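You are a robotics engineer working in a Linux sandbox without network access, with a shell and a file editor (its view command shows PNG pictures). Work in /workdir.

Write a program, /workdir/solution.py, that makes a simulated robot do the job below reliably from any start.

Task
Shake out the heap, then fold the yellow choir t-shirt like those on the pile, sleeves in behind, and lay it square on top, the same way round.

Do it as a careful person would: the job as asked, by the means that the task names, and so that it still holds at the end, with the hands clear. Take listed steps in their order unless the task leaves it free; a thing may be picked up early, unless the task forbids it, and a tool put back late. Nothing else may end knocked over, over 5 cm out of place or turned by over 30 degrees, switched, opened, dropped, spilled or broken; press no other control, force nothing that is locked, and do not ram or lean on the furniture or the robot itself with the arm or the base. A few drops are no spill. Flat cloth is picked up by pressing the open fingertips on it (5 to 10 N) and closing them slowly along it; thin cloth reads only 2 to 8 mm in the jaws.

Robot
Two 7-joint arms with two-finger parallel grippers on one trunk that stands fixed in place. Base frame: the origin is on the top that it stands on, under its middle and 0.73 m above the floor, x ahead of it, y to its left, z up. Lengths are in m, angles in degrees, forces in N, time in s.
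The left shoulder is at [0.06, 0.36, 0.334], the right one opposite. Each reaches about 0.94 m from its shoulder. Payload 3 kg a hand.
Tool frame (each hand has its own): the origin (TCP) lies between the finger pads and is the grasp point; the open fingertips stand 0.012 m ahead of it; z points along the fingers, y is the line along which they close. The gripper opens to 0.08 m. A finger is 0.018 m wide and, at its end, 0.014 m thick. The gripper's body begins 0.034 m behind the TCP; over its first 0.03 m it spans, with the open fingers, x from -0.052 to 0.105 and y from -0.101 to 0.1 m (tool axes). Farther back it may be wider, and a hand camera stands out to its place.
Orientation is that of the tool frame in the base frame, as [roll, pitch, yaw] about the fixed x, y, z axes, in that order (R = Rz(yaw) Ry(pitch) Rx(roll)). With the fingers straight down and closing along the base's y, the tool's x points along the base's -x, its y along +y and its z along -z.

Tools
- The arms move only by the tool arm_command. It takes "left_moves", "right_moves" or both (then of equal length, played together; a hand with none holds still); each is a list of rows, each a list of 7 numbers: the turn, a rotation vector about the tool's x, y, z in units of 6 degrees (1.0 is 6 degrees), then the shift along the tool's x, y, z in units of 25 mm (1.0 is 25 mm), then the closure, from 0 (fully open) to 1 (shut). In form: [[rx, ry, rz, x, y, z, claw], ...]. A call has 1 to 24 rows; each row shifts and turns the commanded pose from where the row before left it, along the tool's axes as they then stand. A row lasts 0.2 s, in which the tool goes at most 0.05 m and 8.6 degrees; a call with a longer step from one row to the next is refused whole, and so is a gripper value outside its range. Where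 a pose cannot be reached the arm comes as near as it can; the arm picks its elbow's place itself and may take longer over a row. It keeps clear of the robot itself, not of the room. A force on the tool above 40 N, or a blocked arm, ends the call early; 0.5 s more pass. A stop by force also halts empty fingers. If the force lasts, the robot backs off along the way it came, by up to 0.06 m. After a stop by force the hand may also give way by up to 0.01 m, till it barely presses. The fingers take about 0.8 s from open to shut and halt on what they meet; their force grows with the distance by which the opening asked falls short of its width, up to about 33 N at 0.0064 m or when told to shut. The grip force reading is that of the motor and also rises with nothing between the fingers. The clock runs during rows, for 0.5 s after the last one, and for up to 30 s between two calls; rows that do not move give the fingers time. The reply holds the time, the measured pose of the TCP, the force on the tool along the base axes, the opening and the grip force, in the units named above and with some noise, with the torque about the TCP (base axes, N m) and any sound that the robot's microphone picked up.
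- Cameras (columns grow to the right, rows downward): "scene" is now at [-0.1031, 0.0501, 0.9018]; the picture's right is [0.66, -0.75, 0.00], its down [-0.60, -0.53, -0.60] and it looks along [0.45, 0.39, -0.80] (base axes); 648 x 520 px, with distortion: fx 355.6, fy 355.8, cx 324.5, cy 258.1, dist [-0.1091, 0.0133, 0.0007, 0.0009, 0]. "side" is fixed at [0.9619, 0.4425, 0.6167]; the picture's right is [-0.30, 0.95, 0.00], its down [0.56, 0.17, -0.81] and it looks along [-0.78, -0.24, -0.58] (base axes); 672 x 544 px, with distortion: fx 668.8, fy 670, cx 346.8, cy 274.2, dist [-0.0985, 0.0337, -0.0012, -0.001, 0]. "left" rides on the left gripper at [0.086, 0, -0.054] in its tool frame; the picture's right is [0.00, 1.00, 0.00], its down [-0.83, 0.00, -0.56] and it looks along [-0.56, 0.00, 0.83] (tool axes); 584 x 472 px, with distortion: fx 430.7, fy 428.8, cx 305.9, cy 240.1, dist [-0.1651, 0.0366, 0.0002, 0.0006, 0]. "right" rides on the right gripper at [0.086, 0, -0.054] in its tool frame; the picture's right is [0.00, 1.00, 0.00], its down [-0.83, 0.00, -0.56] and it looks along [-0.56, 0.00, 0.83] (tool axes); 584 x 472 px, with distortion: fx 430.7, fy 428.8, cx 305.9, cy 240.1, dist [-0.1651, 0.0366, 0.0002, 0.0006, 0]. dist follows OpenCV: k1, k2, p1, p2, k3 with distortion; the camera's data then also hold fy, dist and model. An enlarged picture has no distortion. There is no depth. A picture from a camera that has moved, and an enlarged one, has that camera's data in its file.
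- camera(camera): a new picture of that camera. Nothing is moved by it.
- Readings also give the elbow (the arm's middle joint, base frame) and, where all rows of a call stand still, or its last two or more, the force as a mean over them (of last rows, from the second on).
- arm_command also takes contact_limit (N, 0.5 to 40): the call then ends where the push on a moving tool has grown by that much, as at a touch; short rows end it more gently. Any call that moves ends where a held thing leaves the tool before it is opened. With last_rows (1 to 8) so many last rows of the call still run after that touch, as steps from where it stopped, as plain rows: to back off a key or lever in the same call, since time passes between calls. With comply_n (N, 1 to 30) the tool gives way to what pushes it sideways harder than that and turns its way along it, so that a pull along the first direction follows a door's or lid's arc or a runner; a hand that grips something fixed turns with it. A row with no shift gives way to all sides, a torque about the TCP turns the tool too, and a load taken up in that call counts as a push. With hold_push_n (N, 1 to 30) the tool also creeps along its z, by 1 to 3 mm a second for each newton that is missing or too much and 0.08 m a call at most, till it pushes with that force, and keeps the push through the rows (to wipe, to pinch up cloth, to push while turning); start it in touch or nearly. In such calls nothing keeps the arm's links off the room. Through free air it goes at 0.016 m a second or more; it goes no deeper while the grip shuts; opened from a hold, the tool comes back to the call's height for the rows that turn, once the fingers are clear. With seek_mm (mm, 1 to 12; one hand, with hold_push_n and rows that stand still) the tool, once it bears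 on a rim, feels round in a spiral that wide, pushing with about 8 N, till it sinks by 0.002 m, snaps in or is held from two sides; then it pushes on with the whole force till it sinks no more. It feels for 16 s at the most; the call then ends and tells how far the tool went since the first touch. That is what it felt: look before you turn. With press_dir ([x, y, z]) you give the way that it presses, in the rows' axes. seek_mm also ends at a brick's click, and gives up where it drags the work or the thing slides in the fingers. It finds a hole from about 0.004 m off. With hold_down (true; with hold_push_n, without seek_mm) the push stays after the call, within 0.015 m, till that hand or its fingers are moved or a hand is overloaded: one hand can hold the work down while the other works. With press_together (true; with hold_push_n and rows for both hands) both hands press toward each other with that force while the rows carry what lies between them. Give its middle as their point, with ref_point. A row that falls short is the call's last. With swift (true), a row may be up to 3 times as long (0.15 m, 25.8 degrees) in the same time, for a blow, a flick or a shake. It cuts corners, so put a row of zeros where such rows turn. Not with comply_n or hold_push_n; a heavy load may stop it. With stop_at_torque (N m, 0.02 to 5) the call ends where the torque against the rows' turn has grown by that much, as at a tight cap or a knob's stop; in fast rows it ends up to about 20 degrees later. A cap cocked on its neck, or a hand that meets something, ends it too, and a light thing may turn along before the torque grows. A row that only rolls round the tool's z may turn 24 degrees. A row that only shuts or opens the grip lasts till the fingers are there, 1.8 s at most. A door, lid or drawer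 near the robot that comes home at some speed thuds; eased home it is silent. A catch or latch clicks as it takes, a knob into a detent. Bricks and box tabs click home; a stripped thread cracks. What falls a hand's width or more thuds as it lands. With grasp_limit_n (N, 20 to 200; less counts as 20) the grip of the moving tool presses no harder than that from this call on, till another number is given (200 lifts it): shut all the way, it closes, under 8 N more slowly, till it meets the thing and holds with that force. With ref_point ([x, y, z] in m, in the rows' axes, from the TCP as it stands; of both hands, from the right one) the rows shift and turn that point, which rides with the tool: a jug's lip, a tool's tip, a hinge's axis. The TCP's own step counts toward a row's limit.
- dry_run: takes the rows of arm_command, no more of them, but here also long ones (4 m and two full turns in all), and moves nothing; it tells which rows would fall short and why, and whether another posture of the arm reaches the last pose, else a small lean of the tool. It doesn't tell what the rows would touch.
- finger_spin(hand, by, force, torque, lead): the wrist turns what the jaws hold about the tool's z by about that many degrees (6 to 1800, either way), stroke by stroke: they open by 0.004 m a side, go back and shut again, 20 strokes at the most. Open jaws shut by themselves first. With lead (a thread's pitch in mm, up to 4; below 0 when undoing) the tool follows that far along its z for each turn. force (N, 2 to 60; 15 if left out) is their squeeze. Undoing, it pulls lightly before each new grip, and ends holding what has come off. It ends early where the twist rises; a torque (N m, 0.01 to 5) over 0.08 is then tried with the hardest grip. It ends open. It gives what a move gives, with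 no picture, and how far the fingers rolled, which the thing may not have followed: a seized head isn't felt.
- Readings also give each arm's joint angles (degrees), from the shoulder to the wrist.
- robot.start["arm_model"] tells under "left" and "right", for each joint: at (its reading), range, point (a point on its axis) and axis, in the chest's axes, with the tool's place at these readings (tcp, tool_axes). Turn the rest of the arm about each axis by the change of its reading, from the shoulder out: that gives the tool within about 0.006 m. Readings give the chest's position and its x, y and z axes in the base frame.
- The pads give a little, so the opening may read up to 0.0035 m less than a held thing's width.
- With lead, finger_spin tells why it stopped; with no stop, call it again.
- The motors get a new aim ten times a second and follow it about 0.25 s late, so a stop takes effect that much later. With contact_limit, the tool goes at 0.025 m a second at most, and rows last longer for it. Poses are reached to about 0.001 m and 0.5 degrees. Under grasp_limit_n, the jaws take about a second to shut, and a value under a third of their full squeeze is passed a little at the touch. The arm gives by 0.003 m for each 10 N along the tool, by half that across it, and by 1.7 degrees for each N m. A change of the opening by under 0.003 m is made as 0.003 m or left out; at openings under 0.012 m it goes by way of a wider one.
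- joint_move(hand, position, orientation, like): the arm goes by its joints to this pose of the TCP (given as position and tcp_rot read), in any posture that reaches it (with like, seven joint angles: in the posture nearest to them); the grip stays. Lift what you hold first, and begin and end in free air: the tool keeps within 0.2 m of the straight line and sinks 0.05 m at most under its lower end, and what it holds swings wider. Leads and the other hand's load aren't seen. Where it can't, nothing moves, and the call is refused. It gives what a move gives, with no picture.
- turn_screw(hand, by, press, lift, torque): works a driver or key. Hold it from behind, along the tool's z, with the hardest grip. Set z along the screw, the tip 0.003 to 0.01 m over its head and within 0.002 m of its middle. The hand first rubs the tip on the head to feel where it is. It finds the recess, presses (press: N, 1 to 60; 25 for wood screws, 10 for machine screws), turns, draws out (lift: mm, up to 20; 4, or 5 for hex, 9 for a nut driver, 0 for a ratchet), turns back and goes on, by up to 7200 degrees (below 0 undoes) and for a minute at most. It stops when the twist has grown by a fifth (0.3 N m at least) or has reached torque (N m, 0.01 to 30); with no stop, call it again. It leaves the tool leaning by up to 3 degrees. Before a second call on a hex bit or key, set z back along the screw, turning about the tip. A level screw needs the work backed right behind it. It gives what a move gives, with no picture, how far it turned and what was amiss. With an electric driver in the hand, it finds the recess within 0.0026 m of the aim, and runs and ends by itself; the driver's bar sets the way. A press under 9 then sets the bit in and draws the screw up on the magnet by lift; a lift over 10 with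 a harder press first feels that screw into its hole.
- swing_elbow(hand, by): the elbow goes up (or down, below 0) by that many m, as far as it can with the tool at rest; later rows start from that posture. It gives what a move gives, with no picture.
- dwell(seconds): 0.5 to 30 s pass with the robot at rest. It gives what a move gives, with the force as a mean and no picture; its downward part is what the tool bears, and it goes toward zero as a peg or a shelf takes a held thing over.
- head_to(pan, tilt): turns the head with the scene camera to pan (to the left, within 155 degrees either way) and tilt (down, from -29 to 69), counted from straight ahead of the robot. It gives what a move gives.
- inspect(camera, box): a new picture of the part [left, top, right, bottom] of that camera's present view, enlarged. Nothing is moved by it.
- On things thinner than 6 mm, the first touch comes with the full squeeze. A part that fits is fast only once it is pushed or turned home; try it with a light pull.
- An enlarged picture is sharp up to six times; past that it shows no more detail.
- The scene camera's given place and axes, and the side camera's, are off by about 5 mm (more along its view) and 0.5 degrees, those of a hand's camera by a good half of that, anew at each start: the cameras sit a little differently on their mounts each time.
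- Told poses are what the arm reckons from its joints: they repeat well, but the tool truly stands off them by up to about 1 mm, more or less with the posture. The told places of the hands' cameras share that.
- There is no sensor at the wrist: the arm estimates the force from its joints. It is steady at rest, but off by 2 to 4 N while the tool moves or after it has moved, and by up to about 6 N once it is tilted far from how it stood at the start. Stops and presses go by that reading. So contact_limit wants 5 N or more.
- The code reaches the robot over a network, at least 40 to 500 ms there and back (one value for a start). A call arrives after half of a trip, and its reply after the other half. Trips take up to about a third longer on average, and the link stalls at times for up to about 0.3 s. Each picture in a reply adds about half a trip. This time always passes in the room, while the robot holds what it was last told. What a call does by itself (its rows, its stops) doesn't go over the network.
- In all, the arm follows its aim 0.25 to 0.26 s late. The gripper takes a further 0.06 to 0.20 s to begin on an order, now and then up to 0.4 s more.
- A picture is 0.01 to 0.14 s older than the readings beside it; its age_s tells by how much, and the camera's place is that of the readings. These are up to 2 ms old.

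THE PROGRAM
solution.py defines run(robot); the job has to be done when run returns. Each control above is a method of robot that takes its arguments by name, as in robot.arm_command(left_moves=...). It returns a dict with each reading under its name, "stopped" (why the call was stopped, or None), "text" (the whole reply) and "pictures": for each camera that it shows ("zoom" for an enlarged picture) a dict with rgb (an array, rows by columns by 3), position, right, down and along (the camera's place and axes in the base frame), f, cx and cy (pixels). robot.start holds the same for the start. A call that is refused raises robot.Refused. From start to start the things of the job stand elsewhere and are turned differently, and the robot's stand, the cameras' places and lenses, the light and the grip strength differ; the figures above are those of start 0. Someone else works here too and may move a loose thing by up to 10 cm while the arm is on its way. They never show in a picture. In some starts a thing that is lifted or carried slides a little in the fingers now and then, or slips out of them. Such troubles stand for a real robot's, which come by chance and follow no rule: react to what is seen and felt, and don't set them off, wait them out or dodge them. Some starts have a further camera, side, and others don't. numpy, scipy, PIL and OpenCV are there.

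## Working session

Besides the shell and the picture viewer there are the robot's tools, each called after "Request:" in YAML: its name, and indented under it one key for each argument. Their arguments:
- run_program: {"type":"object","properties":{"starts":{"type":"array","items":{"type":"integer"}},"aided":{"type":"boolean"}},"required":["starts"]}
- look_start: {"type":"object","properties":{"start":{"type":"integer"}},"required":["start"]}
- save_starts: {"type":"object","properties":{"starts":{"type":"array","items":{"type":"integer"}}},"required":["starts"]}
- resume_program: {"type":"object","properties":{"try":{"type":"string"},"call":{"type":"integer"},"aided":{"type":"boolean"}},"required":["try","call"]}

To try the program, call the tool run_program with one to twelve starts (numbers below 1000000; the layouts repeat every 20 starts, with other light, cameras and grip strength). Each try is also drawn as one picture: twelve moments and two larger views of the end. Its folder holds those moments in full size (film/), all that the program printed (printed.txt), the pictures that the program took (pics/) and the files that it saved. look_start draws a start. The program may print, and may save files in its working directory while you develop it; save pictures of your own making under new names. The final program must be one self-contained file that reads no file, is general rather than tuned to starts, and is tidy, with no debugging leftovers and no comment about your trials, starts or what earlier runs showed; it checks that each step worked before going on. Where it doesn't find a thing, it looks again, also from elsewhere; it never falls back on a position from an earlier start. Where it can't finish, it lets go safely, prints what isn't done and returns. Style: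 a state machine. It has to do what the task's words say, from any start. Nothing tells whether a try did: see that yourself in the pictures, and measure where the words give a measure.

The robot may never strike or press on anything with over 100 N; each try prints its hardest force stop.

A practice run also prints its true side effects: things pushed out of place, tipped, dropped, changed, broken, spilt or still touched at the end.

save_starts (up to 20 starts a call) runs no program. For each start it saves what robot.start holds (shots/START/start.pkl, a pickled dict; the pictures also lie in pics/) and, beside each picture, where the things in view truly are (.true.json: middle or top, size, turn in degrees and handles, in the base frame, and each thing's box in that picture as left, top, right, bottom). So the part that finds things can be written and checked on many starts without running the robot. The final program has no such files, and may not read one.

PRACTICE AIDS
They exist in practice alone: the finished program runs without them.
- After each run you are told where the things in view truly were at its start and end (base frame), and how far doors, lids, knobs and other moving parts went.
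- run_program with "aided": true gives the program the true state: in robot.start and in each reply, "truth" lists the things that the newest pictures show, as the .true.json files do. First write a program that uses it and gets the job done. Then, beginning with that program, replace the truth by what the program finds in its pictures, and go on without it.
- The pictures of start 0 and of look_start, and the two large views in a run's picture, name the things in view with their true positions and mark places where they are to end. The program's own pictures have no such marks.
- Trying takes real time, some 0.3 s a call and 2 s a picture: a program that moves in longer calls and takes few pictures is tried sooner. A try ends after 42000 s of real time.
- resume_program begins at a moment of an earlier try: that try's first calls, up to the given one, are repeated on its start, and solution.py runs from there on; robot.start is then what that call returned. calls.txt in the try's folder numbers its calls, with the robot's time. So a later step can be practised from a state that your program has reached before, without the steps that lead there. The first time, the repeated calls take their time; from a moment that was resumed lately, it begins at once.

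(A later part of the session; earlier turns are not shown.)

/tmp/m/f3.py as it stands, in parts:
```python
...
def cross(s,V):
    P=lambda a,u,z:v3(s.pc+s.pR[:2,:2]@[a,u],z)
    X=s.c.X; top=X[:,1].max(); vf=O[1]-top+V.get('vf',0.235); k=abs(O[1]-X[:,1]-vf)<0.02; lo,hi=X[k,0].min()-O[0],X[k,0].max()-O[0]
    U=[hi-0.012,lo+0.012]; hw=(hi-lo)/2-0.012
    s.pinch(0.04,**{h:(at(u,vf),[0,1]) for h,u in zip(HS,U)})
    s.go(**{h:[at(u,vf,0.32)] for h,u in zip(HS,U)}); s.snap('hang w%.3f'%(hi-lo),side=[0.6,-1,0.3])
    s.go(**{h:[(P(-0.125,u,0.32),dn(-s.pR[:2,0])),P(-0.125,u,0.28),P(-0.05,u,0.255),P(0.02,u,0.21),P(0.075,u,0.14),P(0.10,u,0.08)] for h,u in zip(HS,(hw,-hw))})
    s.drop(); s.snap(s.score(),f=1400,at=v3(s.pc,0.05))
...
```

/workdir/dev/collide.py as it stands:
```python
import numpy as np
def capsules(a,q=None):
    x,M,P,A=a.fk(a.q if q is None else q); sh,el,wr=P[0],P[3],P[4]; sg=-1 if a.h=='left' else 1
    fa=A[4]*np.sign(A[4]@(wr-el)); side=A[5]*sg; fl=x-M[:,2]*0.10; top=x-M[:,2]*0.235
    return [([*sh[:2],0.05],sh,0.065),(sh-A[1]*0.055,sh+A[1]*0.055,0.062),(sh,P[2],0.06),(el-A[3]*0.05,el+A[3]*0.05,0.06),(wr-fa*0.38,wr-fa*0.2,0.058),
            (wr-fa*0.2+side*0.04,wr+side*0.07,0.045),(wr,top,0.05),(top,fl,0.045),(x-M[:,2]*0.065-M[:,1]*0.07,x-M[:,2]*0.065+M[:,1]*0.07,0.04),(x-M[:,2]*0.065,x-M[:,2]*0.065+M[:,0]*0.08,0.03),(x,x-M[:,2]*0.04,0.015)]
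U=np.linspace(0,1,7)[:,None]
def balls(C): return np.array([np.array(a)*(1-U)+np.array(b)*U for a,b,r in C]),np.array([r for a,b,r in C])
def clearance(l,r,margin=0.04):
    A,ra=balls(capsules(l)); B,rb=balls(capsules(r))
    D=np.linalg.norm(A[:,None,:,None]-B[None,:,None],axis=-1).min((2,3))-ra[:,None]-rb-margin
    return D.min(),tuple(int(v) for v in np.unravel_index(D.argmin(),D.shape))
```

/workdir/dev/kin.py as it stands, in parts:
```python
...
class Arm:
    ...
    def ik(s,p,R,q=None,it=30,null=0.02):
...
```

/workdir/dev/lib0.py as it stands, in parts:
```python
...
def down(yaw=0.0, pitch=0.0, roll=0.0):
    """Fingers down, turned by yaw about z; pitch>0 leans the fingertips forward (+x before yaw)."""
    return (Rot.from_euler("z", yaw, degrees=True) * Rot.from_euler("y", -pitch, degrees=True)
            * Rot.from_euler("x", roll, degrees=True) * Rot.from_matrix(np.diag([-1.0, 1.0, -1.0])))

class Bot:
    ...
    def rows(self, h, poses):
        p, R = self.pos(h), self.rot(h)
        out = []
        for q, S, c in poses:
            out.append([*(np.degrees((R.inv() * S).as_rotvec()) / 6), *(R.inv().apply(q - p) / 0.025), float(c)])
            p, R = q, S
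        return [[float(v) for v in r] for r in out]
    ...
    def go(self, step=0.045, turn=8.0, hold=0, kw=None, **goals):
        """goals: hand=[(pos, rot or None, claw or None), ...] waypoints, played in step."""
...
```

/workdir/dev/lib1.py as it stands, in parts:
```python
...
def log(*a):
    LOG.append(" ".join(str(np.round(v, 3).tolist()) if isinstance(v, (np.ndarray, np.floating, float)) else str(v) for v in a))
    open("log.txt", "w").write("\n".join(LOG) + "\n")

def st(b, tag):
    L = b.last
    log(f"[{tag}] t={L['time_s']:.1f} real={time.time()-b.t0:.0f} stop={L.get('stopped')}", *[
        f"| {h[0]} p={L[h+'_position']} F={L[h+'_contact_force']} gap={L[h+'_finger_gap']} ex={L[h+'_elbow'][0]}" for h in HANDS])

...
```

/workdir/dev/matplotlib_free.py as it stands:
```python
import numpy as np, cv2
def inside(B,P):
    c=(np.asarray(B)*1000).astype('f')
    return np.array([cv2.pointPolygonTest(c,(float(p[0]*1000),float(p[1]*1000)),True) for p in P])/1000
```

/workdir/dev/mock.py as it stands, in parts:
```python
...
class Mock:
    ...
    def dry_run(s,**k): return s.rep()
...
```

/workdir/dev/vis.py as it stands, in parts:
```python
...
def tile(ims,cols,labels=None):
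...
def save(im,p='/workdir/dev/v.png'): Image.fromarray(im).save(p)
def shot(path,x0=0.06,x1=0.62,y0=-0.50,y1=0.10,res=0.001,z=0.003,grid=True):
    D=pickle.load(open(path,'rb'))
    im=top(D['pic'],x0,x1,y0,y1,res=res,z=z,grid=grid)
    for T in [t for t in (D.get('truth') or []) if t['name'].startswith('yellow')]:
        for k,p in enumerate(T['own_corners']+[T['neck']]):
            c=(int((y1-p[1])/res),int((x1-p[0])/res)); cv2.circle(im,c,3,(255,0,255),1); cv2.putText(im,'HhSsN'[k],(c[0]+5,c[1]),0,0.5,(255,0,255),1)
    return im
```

```bash
cd /workdir; cat dev/cloth.py; cat /tmp/m/f2.py
```

```text
import numpy as np, cv2
from jit import *
from scipy.spatial import Delaunay
from matplotlib_free import inside
L=0.42
HALF=np.array([(0.051,0.0),(0.135,0.045),(0.247,0.11),(0.203,0.194),(0.160,0.178),(0.156,L)])
def seg(a,b,h):
    n=max(1,int(round(np.linalg.norm(np.subtract(b,a))/h))); return [tuple(np.round(np.array(a)+(np.array(b)-a)*k/n,6)) for k in range(n)]
def neck(depth,h):
    n=6 if depth<0.03 else 8
    t=np.linspace(0,np.pi,n+1)[:-1]
    return [(round(-0.051*np.cos(a),6),round(depth*np.sin(a),6)) for a in t] if depth>0.03 else [(round(u,6),round(depth*(1-(u/0.051)**2),6)) for u in np.linspace(-0.051,0.051,n+1)[:-1]]
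def build(h=0.02):
    UV=[];side=[];T=[];TS=[];key={}
    M=HALF*[-1,1]; ring=[*HALF,*M[::-1]]
    opened={2,5,8}
    for sd in (0,1):
        B=[];S=[]
        for k in range(len(ring)-1):
            p=seg(ring[k],ring[k+1],h); B+=p; S+=[True]+[k not in opened]*(len(p)-1)
        p=neck(0.058 if sd==0 else 0.016,h); B+=p; S+=[True]+[False]*(len(p)-1)
        B=np.array(B); rng=np.random.default_rng(sd)
        g=np.array([((a+0.5*(b%2)+0.25*sd)*h,(b+0.45*sd)*h*0.866) for a in range(-20,20) for b in range(40)]); g+=rng.normal(size=g.shape)*h*0.07
        g=g[inside(B,g)>0.62*h]; P=np.vstack([B,g]); ids=[]
        for k,p in enumerate(P):
            sh=k<len(B) and S[k]; kk=tuple(np.round(p,5))
            if sh and kk in key: ids.append(key[kk]); continue
            if sh: key[kk]=len(UV)
            ids.append(len(UV)); UV.append(p); side.append(2 if sh else sd)
        t=Delaunay(P).simplices; t=t[inside(B,P[t].mean(1))>1e-4]
        e1,e2=P[t[:,1]]-P[t[:,0]],P[t[:,2]]-P[t[:,0]]; a=e1[:,0]*e2[:,1]-e1[:,1]*e2[:,0]
        t=np.where(((a>0)==(sd==1))[:,None],t,t[:,::-1]); t=np.array(ids)[t]; T+=list(t); TS+=[sd]*len(t)
    return np.array(UV),np.array(side),np.array(T,np.int32),np.array(TS)
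INSIDE=-1; NG=32768; CELL=0.025; MC=10
@jit
def detect(X:vp,V:vp,T:ip,UV:vp,n:i,nt:i,head:ip,nxt:ip,CI:ip,CF:vp,mem:ip,old:ip,cap:i,h:f,tau:f):
    for k in range(n):
        p=X[k]*(1/CELL)
        c=(ifloor(p.x)&31)|(ifloor(p.y)&31)<<5|(ifloor(p.z)&31)<<10
        nxt[k]=head[c]
        head[c]=k
        for j in range(MC):
            old[k*MC+j]=mem[k*MC+j]
        mem[k*MC]=0
    m=0
    for t in range(nt):
        a=T[t*3]
        b=T[t*3+1]
        c=T[t*3+2]
        A=X[a]
        e1=X[b]-A
        e2=X[c]-A
        lo=min(A,X[b],X[c])-0.009
        hi=max(A,X[b],X[c])+0.009
        N=cross(e1,e2)
        nn=1/(dot(N,N)+1e-16)
        g1=cross(e2,N)*nn
        g2=cross(N,e1)*nn
        N=N*sqrt(nn)
        l=lo*(1/CELL)
        u=hi*(1/CELL)
        for ix in range(ifloor(l.x),ifloor(u.x)+1):
            for iy in range(ifloor(l.y),ifloor(u.y)+1):
                for iz in range(ifloor(l.z),ifloor(u.z)+1):
                    q=head[(ix&31)|(iy&31)<<5|(iz&31)<<10]
                    while q>=0:
                        k=q
                        q=nxt[q]
                        if anyneg(min(X[k]-lo,hi-X[k])) or k==a or k==b or k==c: continue
                        r=X[k]-A
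                        b1=dot(r,g1)
                        b2=dot(r,g2)
                        b0=1-b1-b2
                        if min(b0,b1,b2)<-0.09: continue
                        d=dot(r,N)
                        vn=dot(V[k]-V[a]*b0-V[b]*b1-V[c]*b2,N)
                        if abs(d)>h+0.0012+abs(vn)*tau*1.3: continue
                        s=1
                        if d<0: s=-1
                        for j in range(old[k*MC]):
                            o=old[k*MC+1+j]
                            so=(o&1)*2-1
                            o=o>>1
                            if o==t:
                                if abs(d)<h*1.3: s=so
                                break
                            if abs(d)<h*0.6:
                                hit=0
                                for z in range(3):
                                    w=T[o*3+z]
                                    if w==a or w==b or w==c: hit+=1
                                if hit==2: s=so
                        if m<cap:
                            duv=UV[k]-UV[a]*b0-UV[b]*b1-UV[c]*b2
                            far=sqrt(duv.x*duv.x+duv.y*duv.y)
                            hh=h*min(1.0,0.45+far*15)
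                            if far<0.012 and abs(UV[k].z+UV[a].z+UV[b].z+UV[c].z)<abs(UV[a].z+UV[b].z+UV[c].z): s=INSIDE
                            CI[m*4]=k
                            CI[m*4+1]=a
                            CI[m*4+2]=b
                            CI[m*4+3]=c
                            CF[m*2]=N*s
                            CF[m*2+1]=vec(b0,b1,b2,hh)
                            m+=1
                            j=mem[k*MC]
                            if j<MC-1:
                                mem[k*MC+1+j]=t*2+((s+1)>>1)
                                mem[k*MC]=j+1
    for k in range(n):
        p=X[k]*(1/CELL)
        head[(ifloor(p.x)&31)|(ifloor(p.y)&31)<<5|(ifloor(p.z)&31)<<10]=-1
    return m
@jit
def advance(X:vp,V:vp,P:vp,W:fp,D:vp,Nn:vp,T:ip,E:ip,EL:fp,B:ip,BC:vp,CI:ip,CF:vp,OB:vp,OI:ip,n:i,nt:i,ne:i,nb:i,m:i,no:i,steps:i,dt:f,mu:f,drag:f,damp:f,visc:f,soft:f):
    tau=dt*steps
    for k in range(n): Nn[k]=0.0
    for t in range(nt):
        a=T[t*3]
        b=T[t*3+1]
        c=T[t*3+2]
        N=cross(X[b]-X[a],X[c]-X[a])
        if t*2>nt: N=-N
        Nn[a]+=N
        Nn[b]+=N
        Nn[c]+=N
    for e in range(ne):
        a=E[e*2]
        b=E[e*2+1]
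        d=X[b]-X[a]
        r=V[b]-V[a]
        r=(d*(dot(r,d)/(dot(d,d)+1e-10)*0.15)+r*(visc*tau))
        V[a]+=r
        V[b]-=r
    q=0
    for k in range(n):
        N=Nn[k]*rsqrt(dot(Nn[k],Nn[k])+1e-18)
        vn=dot(V[k],N)
        V[k]=V[k]*(1-damp*tau)-N*(vn*min(0.5,drag*abs(vn)*tau))
        for o in range(no):
            r=X[k]-OB[o*6]
            l=abs(vec(dot(r,OB[o*6+1]),dot(r,OB[o*6+2]),dot(r,OB[o*6+3])))-OB[o*6+4]
            if max(l.x,l.y,l.z)<OB[o*6+4].w+0.012:
                OI[q*2]=k
                OI[q*2+1]=o*6
                q+=1
    for s in range(steps):
        if (s&3)==0:
            for e in range(nb):
                a=B[e*4]
                b=B[e*4+1]
                c=B[e*4+2]
                g=B[e*4+3]
                w=BC[e]
                r=((X[b]-X[a])*w.y+(X[c]-X[a])*w.z+(X[g]-X[a])*w.w+(((V[b]-V[a])*w.y+(V[c]-V[a])*w.z+(V[g]-V[a])*w.w)*0.004))*(dt*4)
                V[a]-=r*w.x
                V[b]-=r*w.y
                V[c]-=r*w.z
                V[g]-=r*w.w
        for k in range(n):
            P[k]=X[k]
            if W[k]>0.5: X[k]+=(V[k]+vec(0,0,-9.81)*dt)*dt
            else: X[k]+=D[k]*dt
        for e in range(ne):
            a=E[e*2]
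            b=E[e*2+1]
            d=X[b]-X[a]
            r=1-EL[e]/sqrt(dot(d,d)+1e-12)
            r=d*(max(r,r*soft)/(W[a]+W[b]+0.001))
            X[a]+=r*W[a]
            X[b]-=r*W[b]
        for e in range(m):
            k=CI[e*4]
            a=CI[e*4+1]
            b=CI[e*4+2]
            c=CI[e*4+3]
            w=CF[e*2+1]
            r=X[k]-X[a]*w.x-X[b]*w.y-X[c]*w.z
            N=CF[e*2]
            pen=w.w-dot(r,N)
            if pen>0:
                pen=min(pen,0.0002)
                r=r-(P[k]-P[a]*w.x-P[b]*w.y-P[c]*w.z)
                pen=min(pen,max(0.0,0.05*dt-dot(r,N)))
                r=r-N*dot(r,N)
                r=N*pen-r*min(1.0,mu*pen*rsqrt(dot(r,r)+1e-20))
                r=r/(W[k]+W[a]*w.x*w.x+W[b]*w.y*w.y+W[c]*w.z*w.z+0.15)
                X[k]+=r*W[k]
                X[a]-=r*(W[a]*w.x)
                X[b]-=r*(W[b]*w.y)
                X[c]-=r*(W[c]*w.z)
        for e in range(q):
            k=OI[e*2]
            o=OI[e*2+1]
            if W[k]<0.5: continue
            r=X[k]-OB[o]
            l=vec(dot(r,OB[o+1]),dot(r,OB[o+2]),dot(r,OB[o+3]))
            d=l-min(max(l,-OB[o+4]),OB[o+4])
            dd=sqrt(dot(d,d))
            pen=OB[o+4].w-dd
            if pen>0 and dd>1e-6:
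                N=(OB[o+1]*d.x+OB[o+2]*d.y+OB[o+3]*d.z)/dd
                pen=min(pen,0.001)
                r=X[k]-P[k]-OB[o+5]*dt
                pen=min(pen,max(0.0,0.1*dt-dot(r,N)))
                r=r-N*dot(r,N)
                X[k]+=N*pen-r*min(1.0,OB[o].w*pen*rsqrt(dot(r,r)+1e-20))
        for k in range(n): V[k]=(X[k]-P[k])*(1/dt)
def box(c,half,R=np.eye(3),rad=0.005,mu=0.5,vel=(0,0,0)):
    o=np.zeros((6,4),'f'); o[0]=[*c,mu]; o[1:4,:3]=R.T; o[4]=[*np.maximum(np.array(half)-rad,0),rad+0.001]; o[5,:3]=vel; return o
class Cloth:
    def __init__(s,h=0.02,bend=0.015,mu=0.6,thick=0.003,drag=2.0,damp=0.3,visc=2.0,soft=0.015,dt=0.0005):
        s.UV,s.side,s.T,s.TS=build(h); s.n=n=len(s.UV); s.mu,s.thick,s.drag,s.damp,s.visc,s.soft,s.dt=mu,thick,drag,damp,visc,soft,dt
        ed={}
        for t,(a,b,c) in enumerate(s.T):
            for p,q,r in((a,b,c),(b,c,a),(c,a,b)): ed.setdefault((min(p,q),max(p,q)),[]).append((r,s.TS[t]))
        E=np.array(list(ed)); rng=np.random.default_rng(0); s.E=np.ascontiguousarray(E[rng.permutation(len(E))],np.int32)
        s.EL=np.linalg.norm(s.UV[s.E[:,0]]-s.UV[s.E[:,1]],axis=1).astype('f')
        cr=lambda a,b:abs(a[0]*b[1]-a[1]*b[0]); cot=lambda a,b:a@b/cr(a,b)
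        U=s.UV; area=sum(cr(U[b]-U[a],U[c]-U[a]) for a,b,c in s.T)/2; B=[];BC=[]
        for (a,b),v in ed.items():
            for sd in (0,1):
                w=[r for r,z in v if z==sd]
                if len(w)==2:
                    c,d=w; e0,e1,e2,e3,e4=U[b]-U[a],U[c]-U[a],U[d]-U[a],U[c]-U[b],U[d]-U[b]
                    c1,c2,c3,c4=cot(e0,e1),cot(e0,e2),cot(-e0,e3),cot(-e0,e4)
                    k=1/((cr(e0,e1)+cr(e0,e2))/2)*9.81*bend**3/(area/n)
                    B.append((a,b,c,d)); BC.append(np.array([c3+c4,c1+c2,-c1-c3,-c2-c4])*np.sqrt(k))
        o=rng.permutation(len(B)); s.B=np.ascontiguousarray(np.array(B,np.int32)[o]); s.BC=np.ascontiguousarray(np.array(BC,'f')[o])
        z=lambda *a:np.zeros(a,'f'); s.X,s.V,s.P,s.D,s.Nn,s.UV4=[z(n,4) for _ in range(6)]; s.W=np.ones(n,'f'); s.UV4[:,:2]=s.UV; s.UV4[:,2]=np.array([1,-1,0])[s.side]
        s.head=-np.ones(NG,np.int32); s.nxt=np.zeros(n,np.int32); s.cap=20000; s.CI=np.zeros(s.cap*4,np.int32); s.CF=z(s.cap*2,4)
        s.mem=np.zeros(n*MC,np.int32); s.old=s.mem.copy(); s.OI=np.zeros(n*40,np.int32); s.m=0
        near=lambda p,sd=None:int(np.argmin(np.linalg.norm(U-p,axis=1)+(0 if sd is None else (s.side!=sd))))
        s.keys=[near([-0.156,L]),near([0.156,L]),near([0.247,0.11]),near([-0.247,0.11]),near([0,0.016],1)]
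    def flat(s,origin,ang,up=True,z=0.006):
        a=np.array([np.cos(np.radians(ang)),np.sin(np.radians(ang))]); r=np.array([-a[1],a[0]])*(1 if up else -1)
        s.X[:,:2]=origin+s.UV[:,:1]*r+s.UV[:,1:]*a; s.X[:,2]=z+np.array([0.002,-0.002,0])[s.side]*(1 if up else -1); s.V[:]=0; s.mem[:]=0
    def run(s,n8,OB):
        OB=np.ascontiguousarray(np.concatenate(OB),'f')
        for _ in range(n8):
            s.m=detect(s.X,s.V,s.T,s.UV4,s.n,len(s.T),s.head,s.nxt,s.CI,s.CF,s.mem,s.old,s.cap,s.thick,8*s.dt)
            advance(s.X,s.V,s.P,s.W,s.D,s.Nn,s.T,s.E,s.EL,s.B,s.BC,s.CI,s.CF,OB,s.OI,s.n,len(s.T),len(s.E),len(s.B),s.m,len(OB)//6,8,s.dt,s.mu,s.drag,s.damp,s.visc,s.soft)
            s.X[:,3]=0; s.V[:,3]=0
@jit
def raster(P:vp,T:ip,nt:i,w:i,h:i,Z:fp,ID:ip,Bc:vp):
    for t in range(nt):
        A=P[T[t*3]]
        B=P[T[t*3+1]]
        C=P[T[t*3+2]]
        lo=min(A,B,C)
        hi=max(A,B,C)
        if lo.z<=0: continue
        e=B-A
        g=C-A
        det=e.x*g.y-e.y*g.x
        if abs(det)<1e-9: continue
        det=1/det
        for y in range(max(0,ifloor(lo.y)+1),min(h,ifloor(hi.y)+1)):
            py=y-A.y
            for x in range(max(0,ifloor(lo.x)+1),min(w,ifloor(hi.x)+1)):
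                px=x-A.x
                b1=(px*g.y-py*g.x)*det
                b2=(e.x*py-e.y*px)*det
                b0=1-b1-b2
                if min(b0,b1,b2)<-1e-5: continue
                z=A.z*b0+B.z*b1+C.z*b2
                k=y*w+x
                if z>Z[k]:
                    Z[k]=z
                    ID[k]=t
                    Bc[k]=vec(b0*A.z/z,b1*B.z/z,b2*C.z/z,det)
def rast(uv,invz,T,w,h):
    P=np.zeros((len(uv),4),'f'); P[:,:2]=uv; P[:,2]=invz
    Z=np.zeros((h,w),'f'); ID=-np.ones((h,w),np.int32); Bc=np.zeros((h,w,4),'f'); raster(P,T,len(T),w,h,Z,ID,Bc); return Z,ID,Bc
import sys; sys.path.insert(0,'/workdir/dev')
from free import *
O=np.array([0.35,-0.05]); at=lambda u,v,z=0:np.array([O[0]+u,O[1]-v,z])
def sides(s,w=0.099):
    for sg in(-1,1):
        (us,vs),(uh,vh)=(0.232,0.112),(0.148,0.405)
        s.pinch(left=(at(sg*us,vs),[1,0]),right=(at(sg*uh,vh),[1,0]))
        arc=lambda u,v,th:at(sg*(w+(u-w)*np.cos(np.radians(th))),v,0.018+(u-w)*np.sin(np.radians(th))*0.7)
        s.go(speed=0.12,left=[arc(us,vs,t) for t in range(30,181,30)],right=[arc(uh,vh,t) for t in range(30,181,30)]); s.drop()
    s.snap('side',at=at(0,0.2))
def hem(s,u,vf,op=0.045):
    s.pinch(op,left=(at(-u,0.41),[0,1]),right=(at(u,0.41),[0,1])); r=0.40-vf
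    arc=lambda u,th:at(u,vf+r*np.cos(np.radians(th)),0.025+r*np.sin(np.radians(th))*0.7)
    s.go(speed=0.15,left=[arc(-u,t) for t in range(30,181,30)],right=[arc(u,t) for t in range(30,181,30)]); s.drop(); s.snap('half',at=at(0,0.2))
def trial(V):
    s=Free(0,heap=False,wide=True,layers='all',**V.get('k',{})); s.c.flat(O,-90,up=False); s.idle(0.3)
    P=lambda a,u,z:v3(s.pc+s.pR[:2,:2]@[a,u],z); R=dn(s.pR[:2,0]); U=[-0.075,0.075]; m=V['m']
    sides(s)
    both=lambda f,**k:s.go(**k,**{h:f(u) for h,u in zip(HS,U)})
    if m==1:
        s.snap(); s.pinch(0.045,**{h:(at(u,0.032),[0,1]) for h,u in zip(HS,U)})
        both(lambda u:[at(u,0.1,0.2),at(u,0.25,0.42),at(u,0.25,0.5)]); s.snap('hang',side=[0.6,-1,0.3])
        both(lambda u:[(P(-0.08,u,0.5),dn(-s.pR[:2,0])),P(-0.08,u,0.45),P(0.05,u,0.37),P(0.13,u,0.26)]); s.snap('hang',side=[-0.6,-1,0.3])
        both(lambda u:[P(0.0,u,0.19),P(-0.09,u,0.08)])
    if m==2:
        hem(s,0.075,0.225); s.pinch(0.05,**{h:(at(u,0.04),[0,1]) for h,u in zip(HS,U)})
        both(lambda u:[at(u,0.08,0.13),at(u,0.15,0.26),at(u,0.15,0.32)]); s.snap('hang',side=[0.6,-1,0.3])
        both(lambda u:[(P(0.11,u,0.32),dn(-s.pR[:2,0])),P(0.11,u,0.25)]); s.snap('hang',side=[-0.6,-1,0.3])
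        both(lambda u:[P(0.02,u,0.21),P(-0.05,u,0.14),P(-0.085,u,0.075)])
    if m==3:
        hem(s,0.075,0.225); v=O[1]-s.c.X[:,1].min()-0.012; s.pinch(0.05,**{h:(at(u,v),[0,1]) for h,u in zip(HS,U)})
        both(lambda u:[at(u,v-0.05,0.13),at(u,v-0.12,0.26),at(u,v-0.12,0.32)]); s.snap('hang',side=[0.6,-1,0.3])
        both(lambda u:[(P(-0.115,u,0.32),dn(-s.pR[:2,0])),P(-0.115,u,0.26)]); s.snap('hang',side=[-0.6,-1,0.3])
        both(lambda u:[P(-0.03,u,0.22),P(0.05,u,0.15),P(0.09,u,0.075)])
    s.drop(); s.snap(s.score(),f=1400,at=v3(s.pc,0.05)); s.snap('',side=[0.3,-1,0.5],f=1400)
    return s.ims,s.labs
if __name__=='__main__': runall(trial,[dict(m=m,k=dict(bend=b)) for m in(1,2,3) for b in(0.012,0.017)])
```

```bash
cd /workdir/dev; python3 -c "
from vis import *
import os
ims=[];labs=[]
for s in (0,1,2,3,6,8):
  for t in ('l0','d1','f1','f4','f6'):
    p=f'../runs/005_start{s}/{t}.pkl'
    ims.append(shot(p,res=0.0018) if os.path.exists(p) else np.zeros((312,334,3),np.uint8)); labs.append(f'{s} {t}')
save(tile(ims,5,labs))
"
```

```text
(no output)
```

View /workdir/dev/v.png

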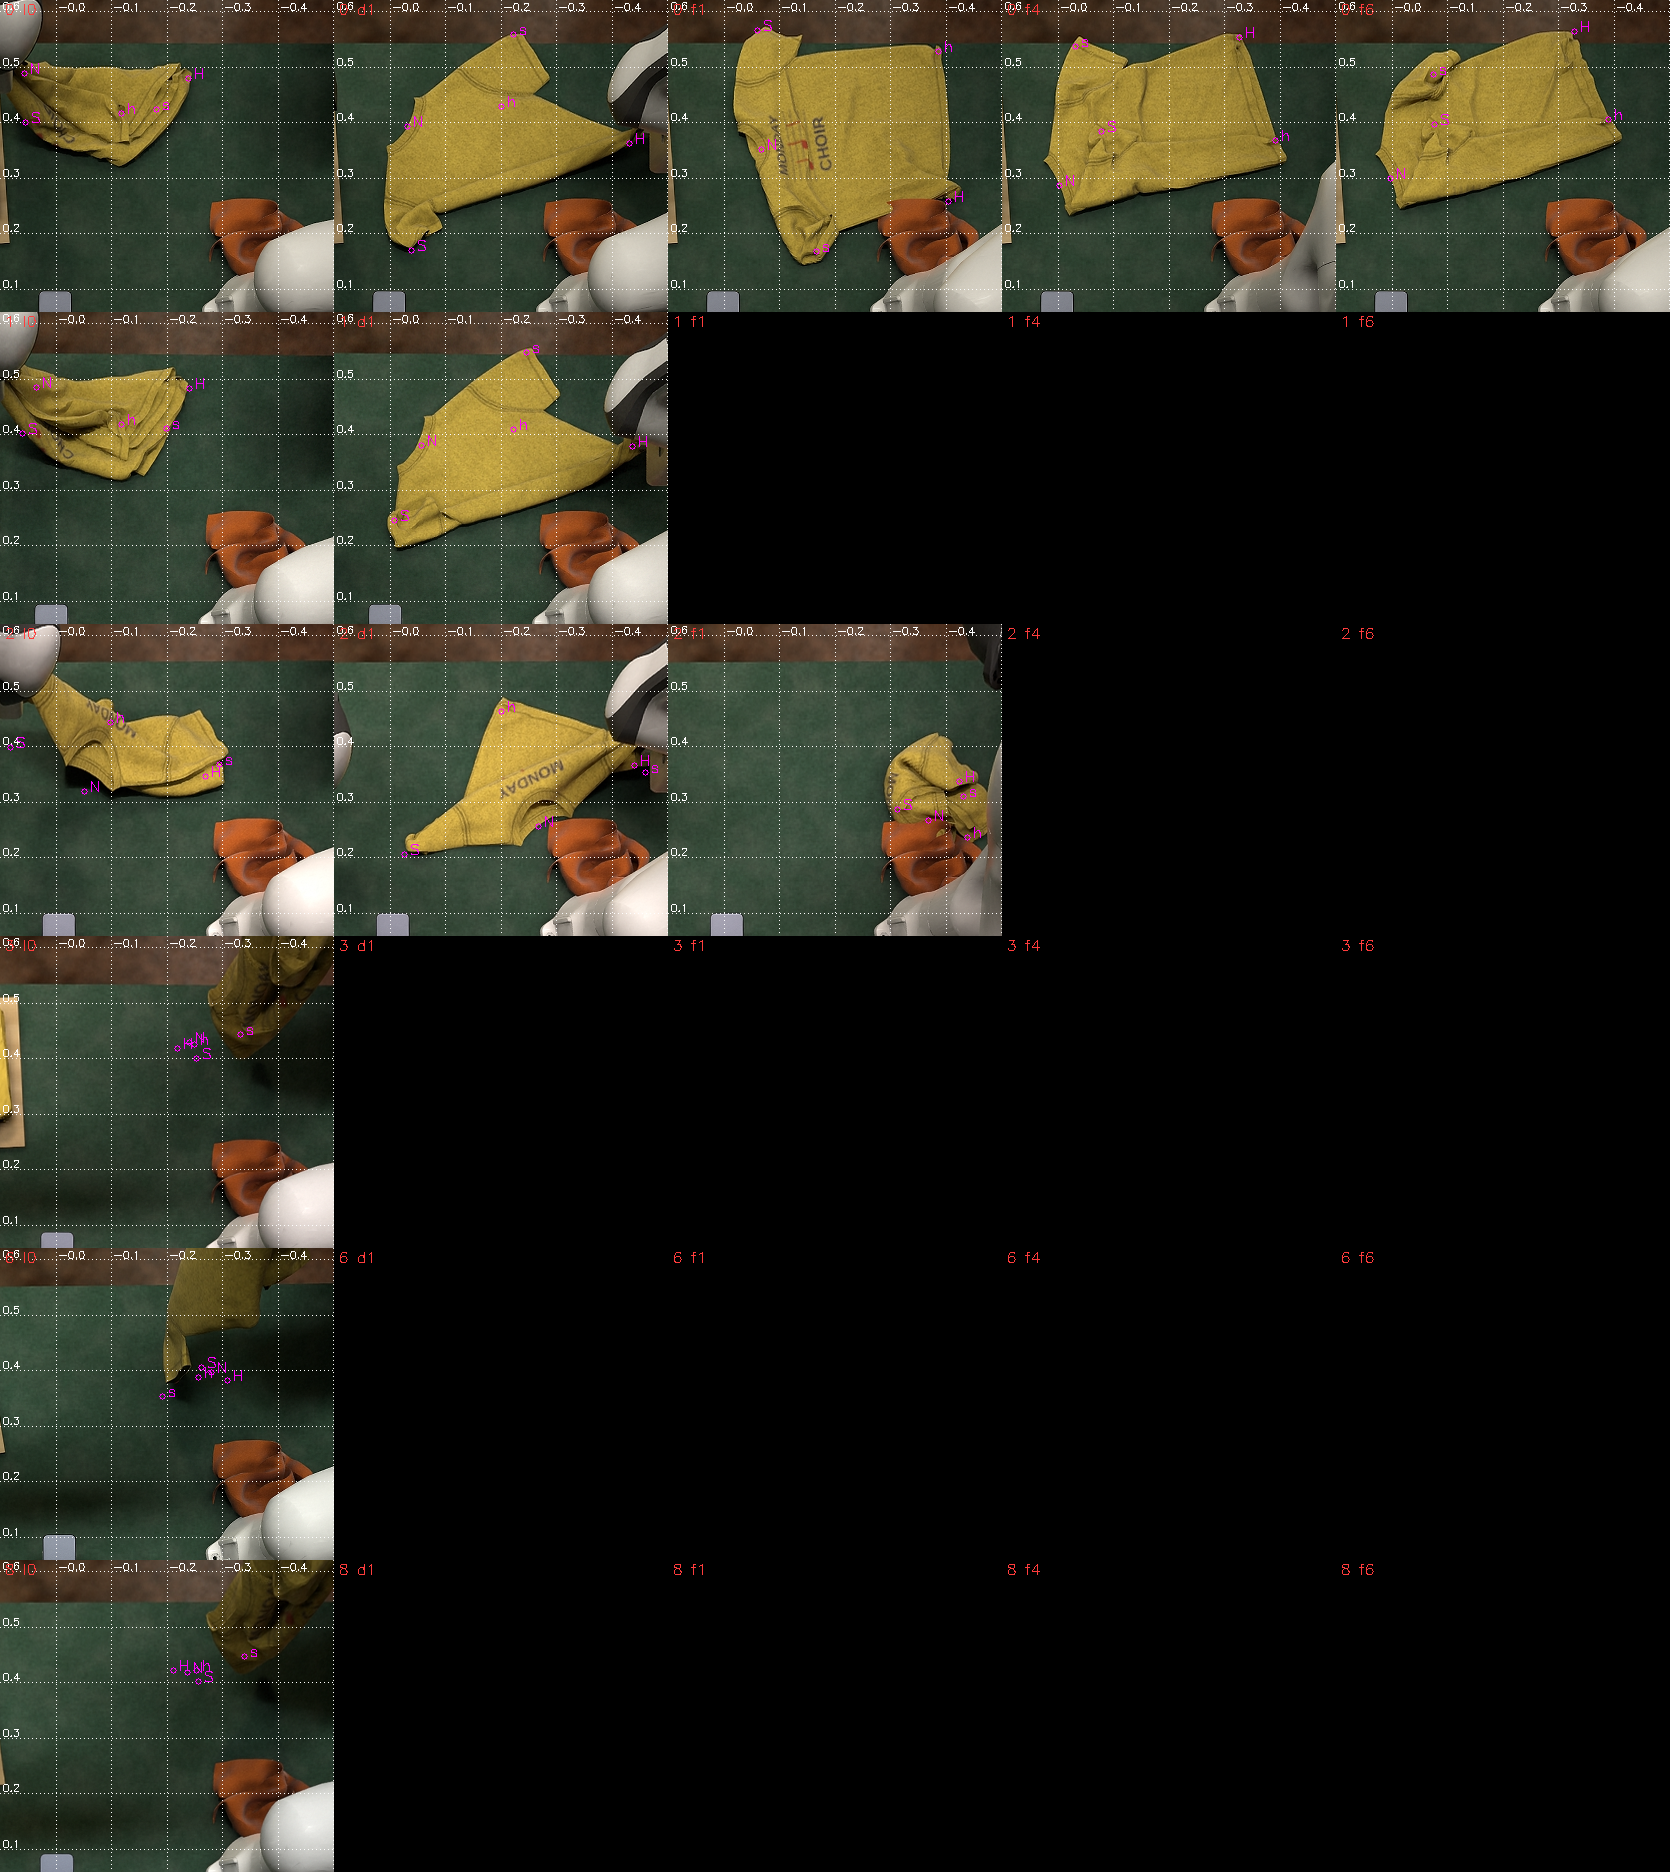

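```bash
cd /workdir/dev; cat > /tmp/m/k1.py <<'EOF'
import sys; sys.path.insert(0,'/workdir/dev')
from kin import *
import collide
exec(open('/workdir/dev/lib0.py').read())
Z=np.array([0,0,1.])
def lean(d,a): d=np.array([d[0],d[1],0.]); return Rot.from_rotvec(np.cross(Z,d/np.linalg.norm(d))*np.radians(a))
for p in ([0.18,0.30,0.28],[0.22,0.29,0.28],[0.26,0.30,0.25],[0.32,0.30,0.2]):
  for t in (20,35,50,65,80):
    for az in (0,-20):
      a=Arm('left'); a.q=a.ik(np.array([0.35,0.3,0.3]),down(-90).as_matrix(),it=80)[0]
      R=(lean([np.cos(np.radians(az)),np.sin(np.radians(az))],t)*down(-90)).as_matrix()
      for f in np.linspace(0,1,5): 
        q,e,er,P=a.ik(np.array(p)*f+np.array([0.35,0.3,0.3])*(1-f),(lean([np.cos(np.radians(az)),np.sin(np.radians(az))],t*f)*down(-90)).as_matrix()); a.q=q
      print(p,t,az,round(e,3),round(er,1),np.degrees(q).round(0),P[3].round(2))
print(np.degrees(a.lim).round(0))
EOF
python3 /tmp/m/k1.py
```

```text
[0.18, 0.3, 0.28] 20 0 0.0 0.0 [ 56. -85. -37. 174. -21. 102. -36.] [-0.07  0.64  0.43]
[0.18, 0.3, 0.28] 20 -20 0.0 0.0 [ 58. -80. -32. 173. -20. 102. -35.] [-0.06  0.64  0.46]
[0.18, 0.3, 0.28] 35 0 0.0 0.0 [ 24. -55. -10. 170.   3.  99. -70.] [-0.13  0.46  0.58]
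[0.18, 0.3, 0.28] 35 -20 0.0 0.0 [ 26. -53.  -3. 168.   1.  99. -65.] [-0.12  0.45  0.59]
[0.18, 0.3, 0.28] 50 0 0.0 0.0 [ 25. -40. -14. 164.   5. 103. -73.] [-0.06  0.44  0.63]
[0.18, 0.3, 0.28] 50 -20 0.0 0.0 [ 27. -37.  -4. 163.   1. 104. -66.] [-0.05  0.42  0.64]
[0.18, 0.3, 0.28] 65 0 0.0 0.0 [ 26. -26. -16. 159.   7. 109. -76.] [0.01 0.41 0.65]
[0.18, 0.3, 0.28] 65 -20 0.0 0.0 [ 27. -23.  -5. 158.   2. 110. -67.] [0.02 0.39 0.66]
[0.18, 0.3, 0.28] 80 0 0.0 0.0 [ 27. -12. -18. 155.   9. 116. -81.] [0.08 0.38 0.66]
[0.18, 0.3, 0.28] 80 -20 0.0 0.0 [ 27. -10.  -5. 153.   2. 117. -68.] [0.09 0.36 0.66]
[0.22, 0.29, 0.28] 20 0 0.0 0.0 [ 25. -60.  -8. 171.   1.  88. -68.] [-0.15  0.47  0.56]
[0.22, 0.29, 0.28] 20 -20 0.0 0.0 [ 26. -58.  -3. 170.  -1.  88. -65.] [-0.14  0.46  0.57]
[0.22, 0.29, 0.28] 35 0 0.0 0.0 [ 25. -45. -11. 164.   3.  93. -71.] [-0.08  0.44  0.62]
[0.22, 0.29, 0.28] 35 -20 0.0 0.0 [ 26. -42.  -4. 163.  -0.  95. -66.] [-0.07  0.43  0.62]
[0.22, 0.29, 0.28] 50 0 0.0 0.0 [ 26. -31. -14. 158.   6. 101. -74.] [-0.01  0.42  0.65]
[0.22, 0.29, 0.28] 50 -20 0.0 0.0 [ 27. -28.  -5. 156.   0. 102. -67.] [-0.01  0.4   0.65]
[0.22, 0.29, 0.28] 65 0 0.0 0.0 [ 27. -18. -17. 152.   8. 108. -78.] [0.05 0.39 0.66]
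[0.22, 0.29, 0.28] 65 -20 0.0 0.0 [ 27. -16.  -5. 151.   1. 110. -68.] [0.06 0.37 0.66]
[0.22, 0.29, 0.28] 80 0 0.0 0.0 [ 28.  -5. -18. 148.  10. 117. -82.] [0.12 0.36 0.66]
[0.22, 0.29, 0.28] 80 -20 0.0 0.0 [ 27.  -4.  -6. 146.   2. 118. -69.] [0.12 0.34 0.65]
[0.26, 0.3, 0.25] 20 0 0.0 0.0 [ 23. -48. -11. 169.  -2.  77. -72.] [-0.1   0.44  0.61]
[0.26, 0.3, 0.25] 20 -20 0.0 0.0 [ 24. -46.  -7. 169.  -5.  78. -68.] [-0.09  0.44  0.61]
[0.26, 0.3, 0.25] 35 0 0.0 0.0 [ 25. -33. -14. 161.   1.  85. -75.] [-0.03  0.42  0.64]
[0.26, 0.3, 0.25] 35 -20 0.0 0.0 [ 25. -32.  -7. 160.  -4.  86. -69.] [-0.02  0.41  0.65]
[0.26, 0.3, 0.25] 50 0 0.0 0.0 [ 26. -20. -17. 154.   4.  95. -79.] [0.04 0.4  0.66]
[0.26, 0.3, 0.25] 50 -20 0.0 0.0 [ 25. -19.  -7. 153.  -3.  96. -69.] [0.04 0.38 0.66]
[0.26, 0.3, 0.25] 65 0 0.0 0.0 [ 27.  -7. -18. 147.   7. 104. -83.] [0.11 0.37 0.66]
[0.26, 0.3, 0.25] 65 -20 0.0 0.0 [ 26.  -6.  -7. 146.  -2. 105. -70.] [0.11 0.35 0.66]
[0.26, 0.3, 0.25] 80 0 0.0 0.0 [ 27.   5. -19. 141.   9. 114. -87.] [0.17 0.34 0.64]
[0.26, 0.3, 0.25] 80 -20 0.0 0.0 [ 26.   5.  -8. 140.  -1. 115. -72.] [0.16 0.32 0.64]
[0.32, 0.3, 0.2] 20 0 0.0 0.0 [ 24. -27. -15. 164.  -3.  62. -76.] [0.   0.41 0.65]
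[0.32, 0.3, 0.2] 20 -20 0.0 0.0 [ 23. -26. -10. 164.  -7.  62. -71.] [0.   0.4  0.65]
[0.32, 0.3, 0.2] 35 0 0.0 0.0 [ 26. -15. -17. 154.   2.  75. -80.] [0.06 0.38 0.66]
[0.32, 0.3, 0.2] 35 -20 0.0 0.0 [ 24. -14. -10. 154.  -5.  75. -71.] [0.07 0.37 0.66]
[0.32, 0.3, 0.2] 50 0 0.0 0.0 [ 27.  -3. -19. 145.   6.  87. -84.] [0.13 0.36 0.65]
[0.32, 0.3, 0.2] 50 -20 0.0 0.0 [ 25.  -3. -10. 145.  -4.  88. -72.] [0.13 0.34 0.65]
[0.32, 0.3, 0.2] 65 0 0.0 0.0 [ 26.   9. -19. 137.   8. 100. -88.] [0.18 0.33 0.63]
[0.32, 0.3, 0.2] 65 -20 0.0 0.0 [ 25.   9.  -9. 136.  -3. 100. -73.] [0.18 0.32 0.63]
[0.32, 0.3, 0.2] 80 0 0.0 0.0 [ 25.  20. -18. 129.  10. 112. -91.] [0.24 0.31 0.6 ]
[0.32, 0.3, 0.2] 80 -20 0.0 0.0 [ 25.  19.  -9. 129.  -3. 112. -74.] [0.23 0.29 0.6 ]
[[-164.  164.]
 [ -99.   99.]
 [-164.  164.]
 [   6.  174.]
 [-164.  164.]
 [ -33.  179.]
 [-209.  119.]]
```

```bash
cd /workdir/dev; cat > e5.py <<'EOF'

Z = np.array([0, 0, 1.0])
def v3(p, z): return np.array([p[0], p[1], z], float)
def unit(v): return np.asarray(v, float) / np.linalg.norm(v)
def lean(d, ang): return Rot.from_rotvec(np.cross(Z, unit(v3(d, 0))) * np.radians(ang))
def run(robot):
    b = Bot(robot); log("wall", time.time(), robot.start["time_s"])
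    b.go(left=([0.40, 0.2, 0.35], down(-90), 1.0), right=([0.40, -0.25, 0.35], down(90), 1.0)); st(b, "ready")
    def probe(tag, L, R):
        t = time.time()
        try: rep = robot.dry_run(left_moves=b.rows("left", [(np.array(p), r, 1.0) for p, r in L]), right_moves=b.rows("right", [(np.array(p), r, 1.0) for p, r in R]))
        except robot.Refused as e: log(tag, "refused", e); return
        log(tag, round(time.time() - t, 1), rep.get("time_s"), [k for k in rep], repr(rep["text"]))
    X, Y = [1, 0], [0, 1]
    for tl in (0, 10, 20):
        H = np.linspace(0.15, 0.05, 11)
        probe(f"side by side tilt {tl}", [([0.35, -0.12 + h, 0.013], lean(Y, tl) * down(-90)) for h in H], [([0.35, -0.12 - h, 0.013], lean(Y, -tl) * down(90)) for h in H])
    for tl in (10, 20):
        probe(f"far near tilt {tl}", [([0.35 + h, -0.18, 0.013], lean(X, tl) * down(-180)) for h in H], [([0.35 - h, -0.18, 0.013], lean(X, -tl) * down(0)) for h in H])
    for tl in (25, 40, 55):
        for y in (0.27, 0.31):
            S = np.linspace(0.30, 0.14, 9)
            probe(f"near left tilt {tl} y {y}", [([x, y, 0.28], lean(X, tl) * lean(Y, 10) * down(-90)) for x in S], [([x, y - 0.165, 0.28], lean(Y, -35) * down(90)) for x in S])
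    log("wall", time.time())
EOF
cat lib0.py lib1.py e5.py > ../solution.py
```

```text
(no output)
```

Request:
resume_program:
  try: "005_start0"
  call: 1
  aided: true

```text
start 0: the program ran to its end; ended at 8 s after 12 calls; force stops 0; side effects: none; picture: runs/006_start0/film.png
truly, at the start (base frame, m): yellow choir t-shirt middle [0.422, 0.481, 0.03], its own corners (two of the hem, then the upper outer ends) [[0.432, 0.512, 0.002], [0.444, 0.454, 0.002], [0.433, 0.37, 0.001], [0.373, 0.517, 0.001]], the middle of its top edge [0.415, 0.463, 0.052], 20% lying open; folded choir t-shirt middle [0.306, 0.203, 0.037], turned 95.0 degrees; folded choir t-shirt middle [0.303, 0.199, 0.016], turned 93.0 degrees; shirt board middle [0.307, 0.202, 0.003], turned 94.0 degrees
truly, at the end (base frame, m): yellow choir t-shirt middle [0.422, 0.481, 0.03], its own corners (two of the hem, then the upper outer ends) [[0.432, 0.512, 0.002], [0.444, 0.454, 0.002], [0.433, 0.37, 0.001], [0.373, 0.517, 0.001]], the middle of its top edge [0.415, 0.463, 0.052], 20% lying open; folded choir t-shirt middle [0.306, 0.203, 0.037], turned 95.0 degrees; folded choir t-shirt middle [0.303, 0.199, 0.016], turned 93.0 degrees; shirt board middle [0.307, 0.202, 0.003], turned 94.0 degrees
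```

Request:
resume_program:
  try: "005_start1"
  call: 1
  aided: true

```text
start 1: the program ran to its end; ended at 8 s after 12 calls; force stops 0; side effects: none; picture: runs/007_start1/film.png
truly, at the start (base frame, m): yellow choir t-shirt middle [0.422, 0.481, 0.03], its own corners (two of the hem, then the upper outer ends) [[0.432, 0.512, 0.002], [0.444, 0.454, 0.002], [0.433, 0.37, 0.001], [0.373, 0.517, 0.001]], the middle of its top edge [0.415, 0.463, 0.052], 20% lying open; folded choir t-shirt middle [0.349, 0.22, 0.037], turned 98.0 degrees; folded choir t-shirt middle [0.346, 0.213, 0.016], turned 96.0 degrees; shirt board middle [0.349, 0.218, 0.003], turned 97.0 degrees
truly, at the end (base frame, m): yellow choir t-shirt middle [0.422, 0.481, 0.03], its own corners (two of the hem, then the upper outer ends) [[0.432, 0.512, 0.002], [0.444, 0.454, 0.002], [0.433, 0.37, 0.001], [0.373, 0.517, 0.001]], the middle of its top edge [0.415, 0.463, 0.052], 20% lying open; folded choir t-shirt middle [0.349, 0.22, 0.037], turned 98.0 degrees; folded choir t-shirt middle [0.346, 0.213, 0.016], turned 96.0 degrees; shirt board middle [0.349, 0.218, 0.003], turned 97.0 degrees
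```

```bash
cd /workdir; cat runs/006_start0/log.txt; grep wall runs/007_start1/log.txt; ls -la --time-style=full-iso runs/006_start0 runs/007_start1
```

```text
wall 1798558128.037 1.7
[ready] t=4.8 real=10 stop=None | l p=[0.4003, 0.1996, 0.3492] F=[0.1, 1.0, 0.7] gap=0.0 ex=-0.023 | r p=[0.3997, -0.2505, 0.3504] F=[0.8, 0.5, 1.2] gap=0.0 ex=-0.038
side by side tilt 0 1.8 None ['stopped', 'text', 'every row is in reach', 'truth', 'pictures'] 'every row is in reach'
side by side tilt 10 8.7 None ['stopped', 'text', 'every row is in reach', 'truth', 'pictures'] 'every row is in reach'
side by side tilt 20 1.8 None ['stopped', 'text', 'every row is in reach', 'truth', 'pictures'] 'every row is in reach'
far near tilt 10 2.7 None ['stopped', 'text', 'right hand would fall short', 'truth', 'pictures'] 'right hand would fall short: row 1, 2, 3, 4, 5, 6 (row 1: joint 4 at its end (1 is at the shoulder); short by 0.187 m and 42.0 degrees; another posture of the arm reaches the last pose)'
far near tilt 20 3.5 None ['stopped', 'text', 'right hand would fall short', 'truth', 'pictures'] 'right hand would fall short: row 1, 2, 3, 4, 5, 6, 7, 8, 9, 10 (row 1: joint 2, 4 at its end (1 is at the shoulder); short by 0.215 m and 50.0 degrees; another posture of the arm reaches the last pose)'
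near left tilt 25 y 0.27 1.8 None ['stopped', 'text', 'left hand would fall short', 'truth', 'pictures'] "left hand would fall short: row 7, 8, 9 (row 7: the arm would meet the robot's body; short by 0.005 m and 0.0 degrees; no clear posture reaches the last pose from here; it does with the tool turned by [-2.0, 30.0, -5.0] degrees about the base axes)"
near left tilt 25 y 0.31 1.5 None ['stopped', 'text', 'left hand would fall short', 'truth', 'pictures'] "left hand would fall short: row 7, 8, 9 (row 7: the arm would meet the robot's body; short by 0.012 m and 0.0 degrees; no clear posture reaches the last pose from here; it does with the tool turned by [-2.0, 30.0, -5.0] degrees about the base axes)"
near left tilt 40 y 0.27 1.9 None ['stopped', 'text', 'left hand would fall short', 'truth', 'pictures'] "left hand would fall short: row 9 (row 9: the arm would meet the robot's body; short by 0.008 m and 0.0 degrees; no clear posture reaches the last pose from here; it does with the tool turned by [-2.0, 15.0, -2.0] degrees about the base axes)"
near left tilt 40 y 0.31 1.7 None ['stopped', 'text', 'left hand would fall short', 'truth', 'pictures'] "left hand would fall short: row 9 (row 9: the arm would meet the robot's body; short by 0.023 m and 0.0 degrees; no clear posture reaches the last pose from here; it does with the tool turned by [-2.0, 15.0, -2.0] degrees about the base axes)"
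near left tilt 55 y 0.27 0.8 None ['stopped', 'text', 'every row is in reach', 'truth', 'pictures'] 'every row is in reach'
near left tilt 55 y 0.31 1.1 None ['stopped', 'text', 'every row is in reach', 'truth', 'pictures'] 'every row is in reach'
wall 1798558165.992
wall 1798558259.146 1.6
wall 1798558294.977
runs/006_start0:
total 852
drwxr-xr-x  3 agent agent   4096 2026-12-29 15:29:45.519219335 +0000 .
drwxr-xr-x 29 agent agent   4096 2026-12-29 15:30:48.139216523 +0000 ..
-rw-r--r--  1 agent agent    216 1970-01-01 00:00:00.000000000 +0000 calls.txt
drwxr-xr-x  2 agent agent   4096 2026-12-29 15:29:45.511219336 +0000 film
-rw-r--r--  1 agent agent 838153 1970-01-01 00:00:00.000000000 +0000 film.png
-rw-r--r--  1 agent agent   2818 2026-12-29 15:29:25.992684203 +0000 log.txt
-rw-r--r--  1 agent agent      0 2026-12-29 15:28:42.300437265 +0000 printed.txt
-rw-r--r--  1 agent agent   9395 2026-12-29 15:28:41.771868205 +0000 solution.py

runs/007_start1:
total 848
drwxr-xr-x  3 agent agent   4096 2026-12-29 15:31:55.511213497 +0000 .
drwxr-xr-x 29 agent agent   4096 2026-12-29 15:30:48.139216523 +0000 ..
-rw-r--r--  1 agent agent    216 1970-01-01 00:00:00.000000000 +0000 calls.txt
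drwxr-xr-x  2 agent agent   4096 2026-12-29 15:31:55.503213498 +0000 film
-rw-r--r--  1 agent agent 832692 1970-01-01 00:00:00.000000000 +0000 film.png
-rw-r--r--  1 agent agent   2823 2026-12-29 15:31:34.977456146 +0000 log.txt
-rw-r--r--  1 agent agent      0 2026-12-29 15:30:48.679216499 +0000 printed.txt
-rw-r--r--  1 agent agent   9395 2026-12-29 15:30:48.145334896 +0000 solution.py
```

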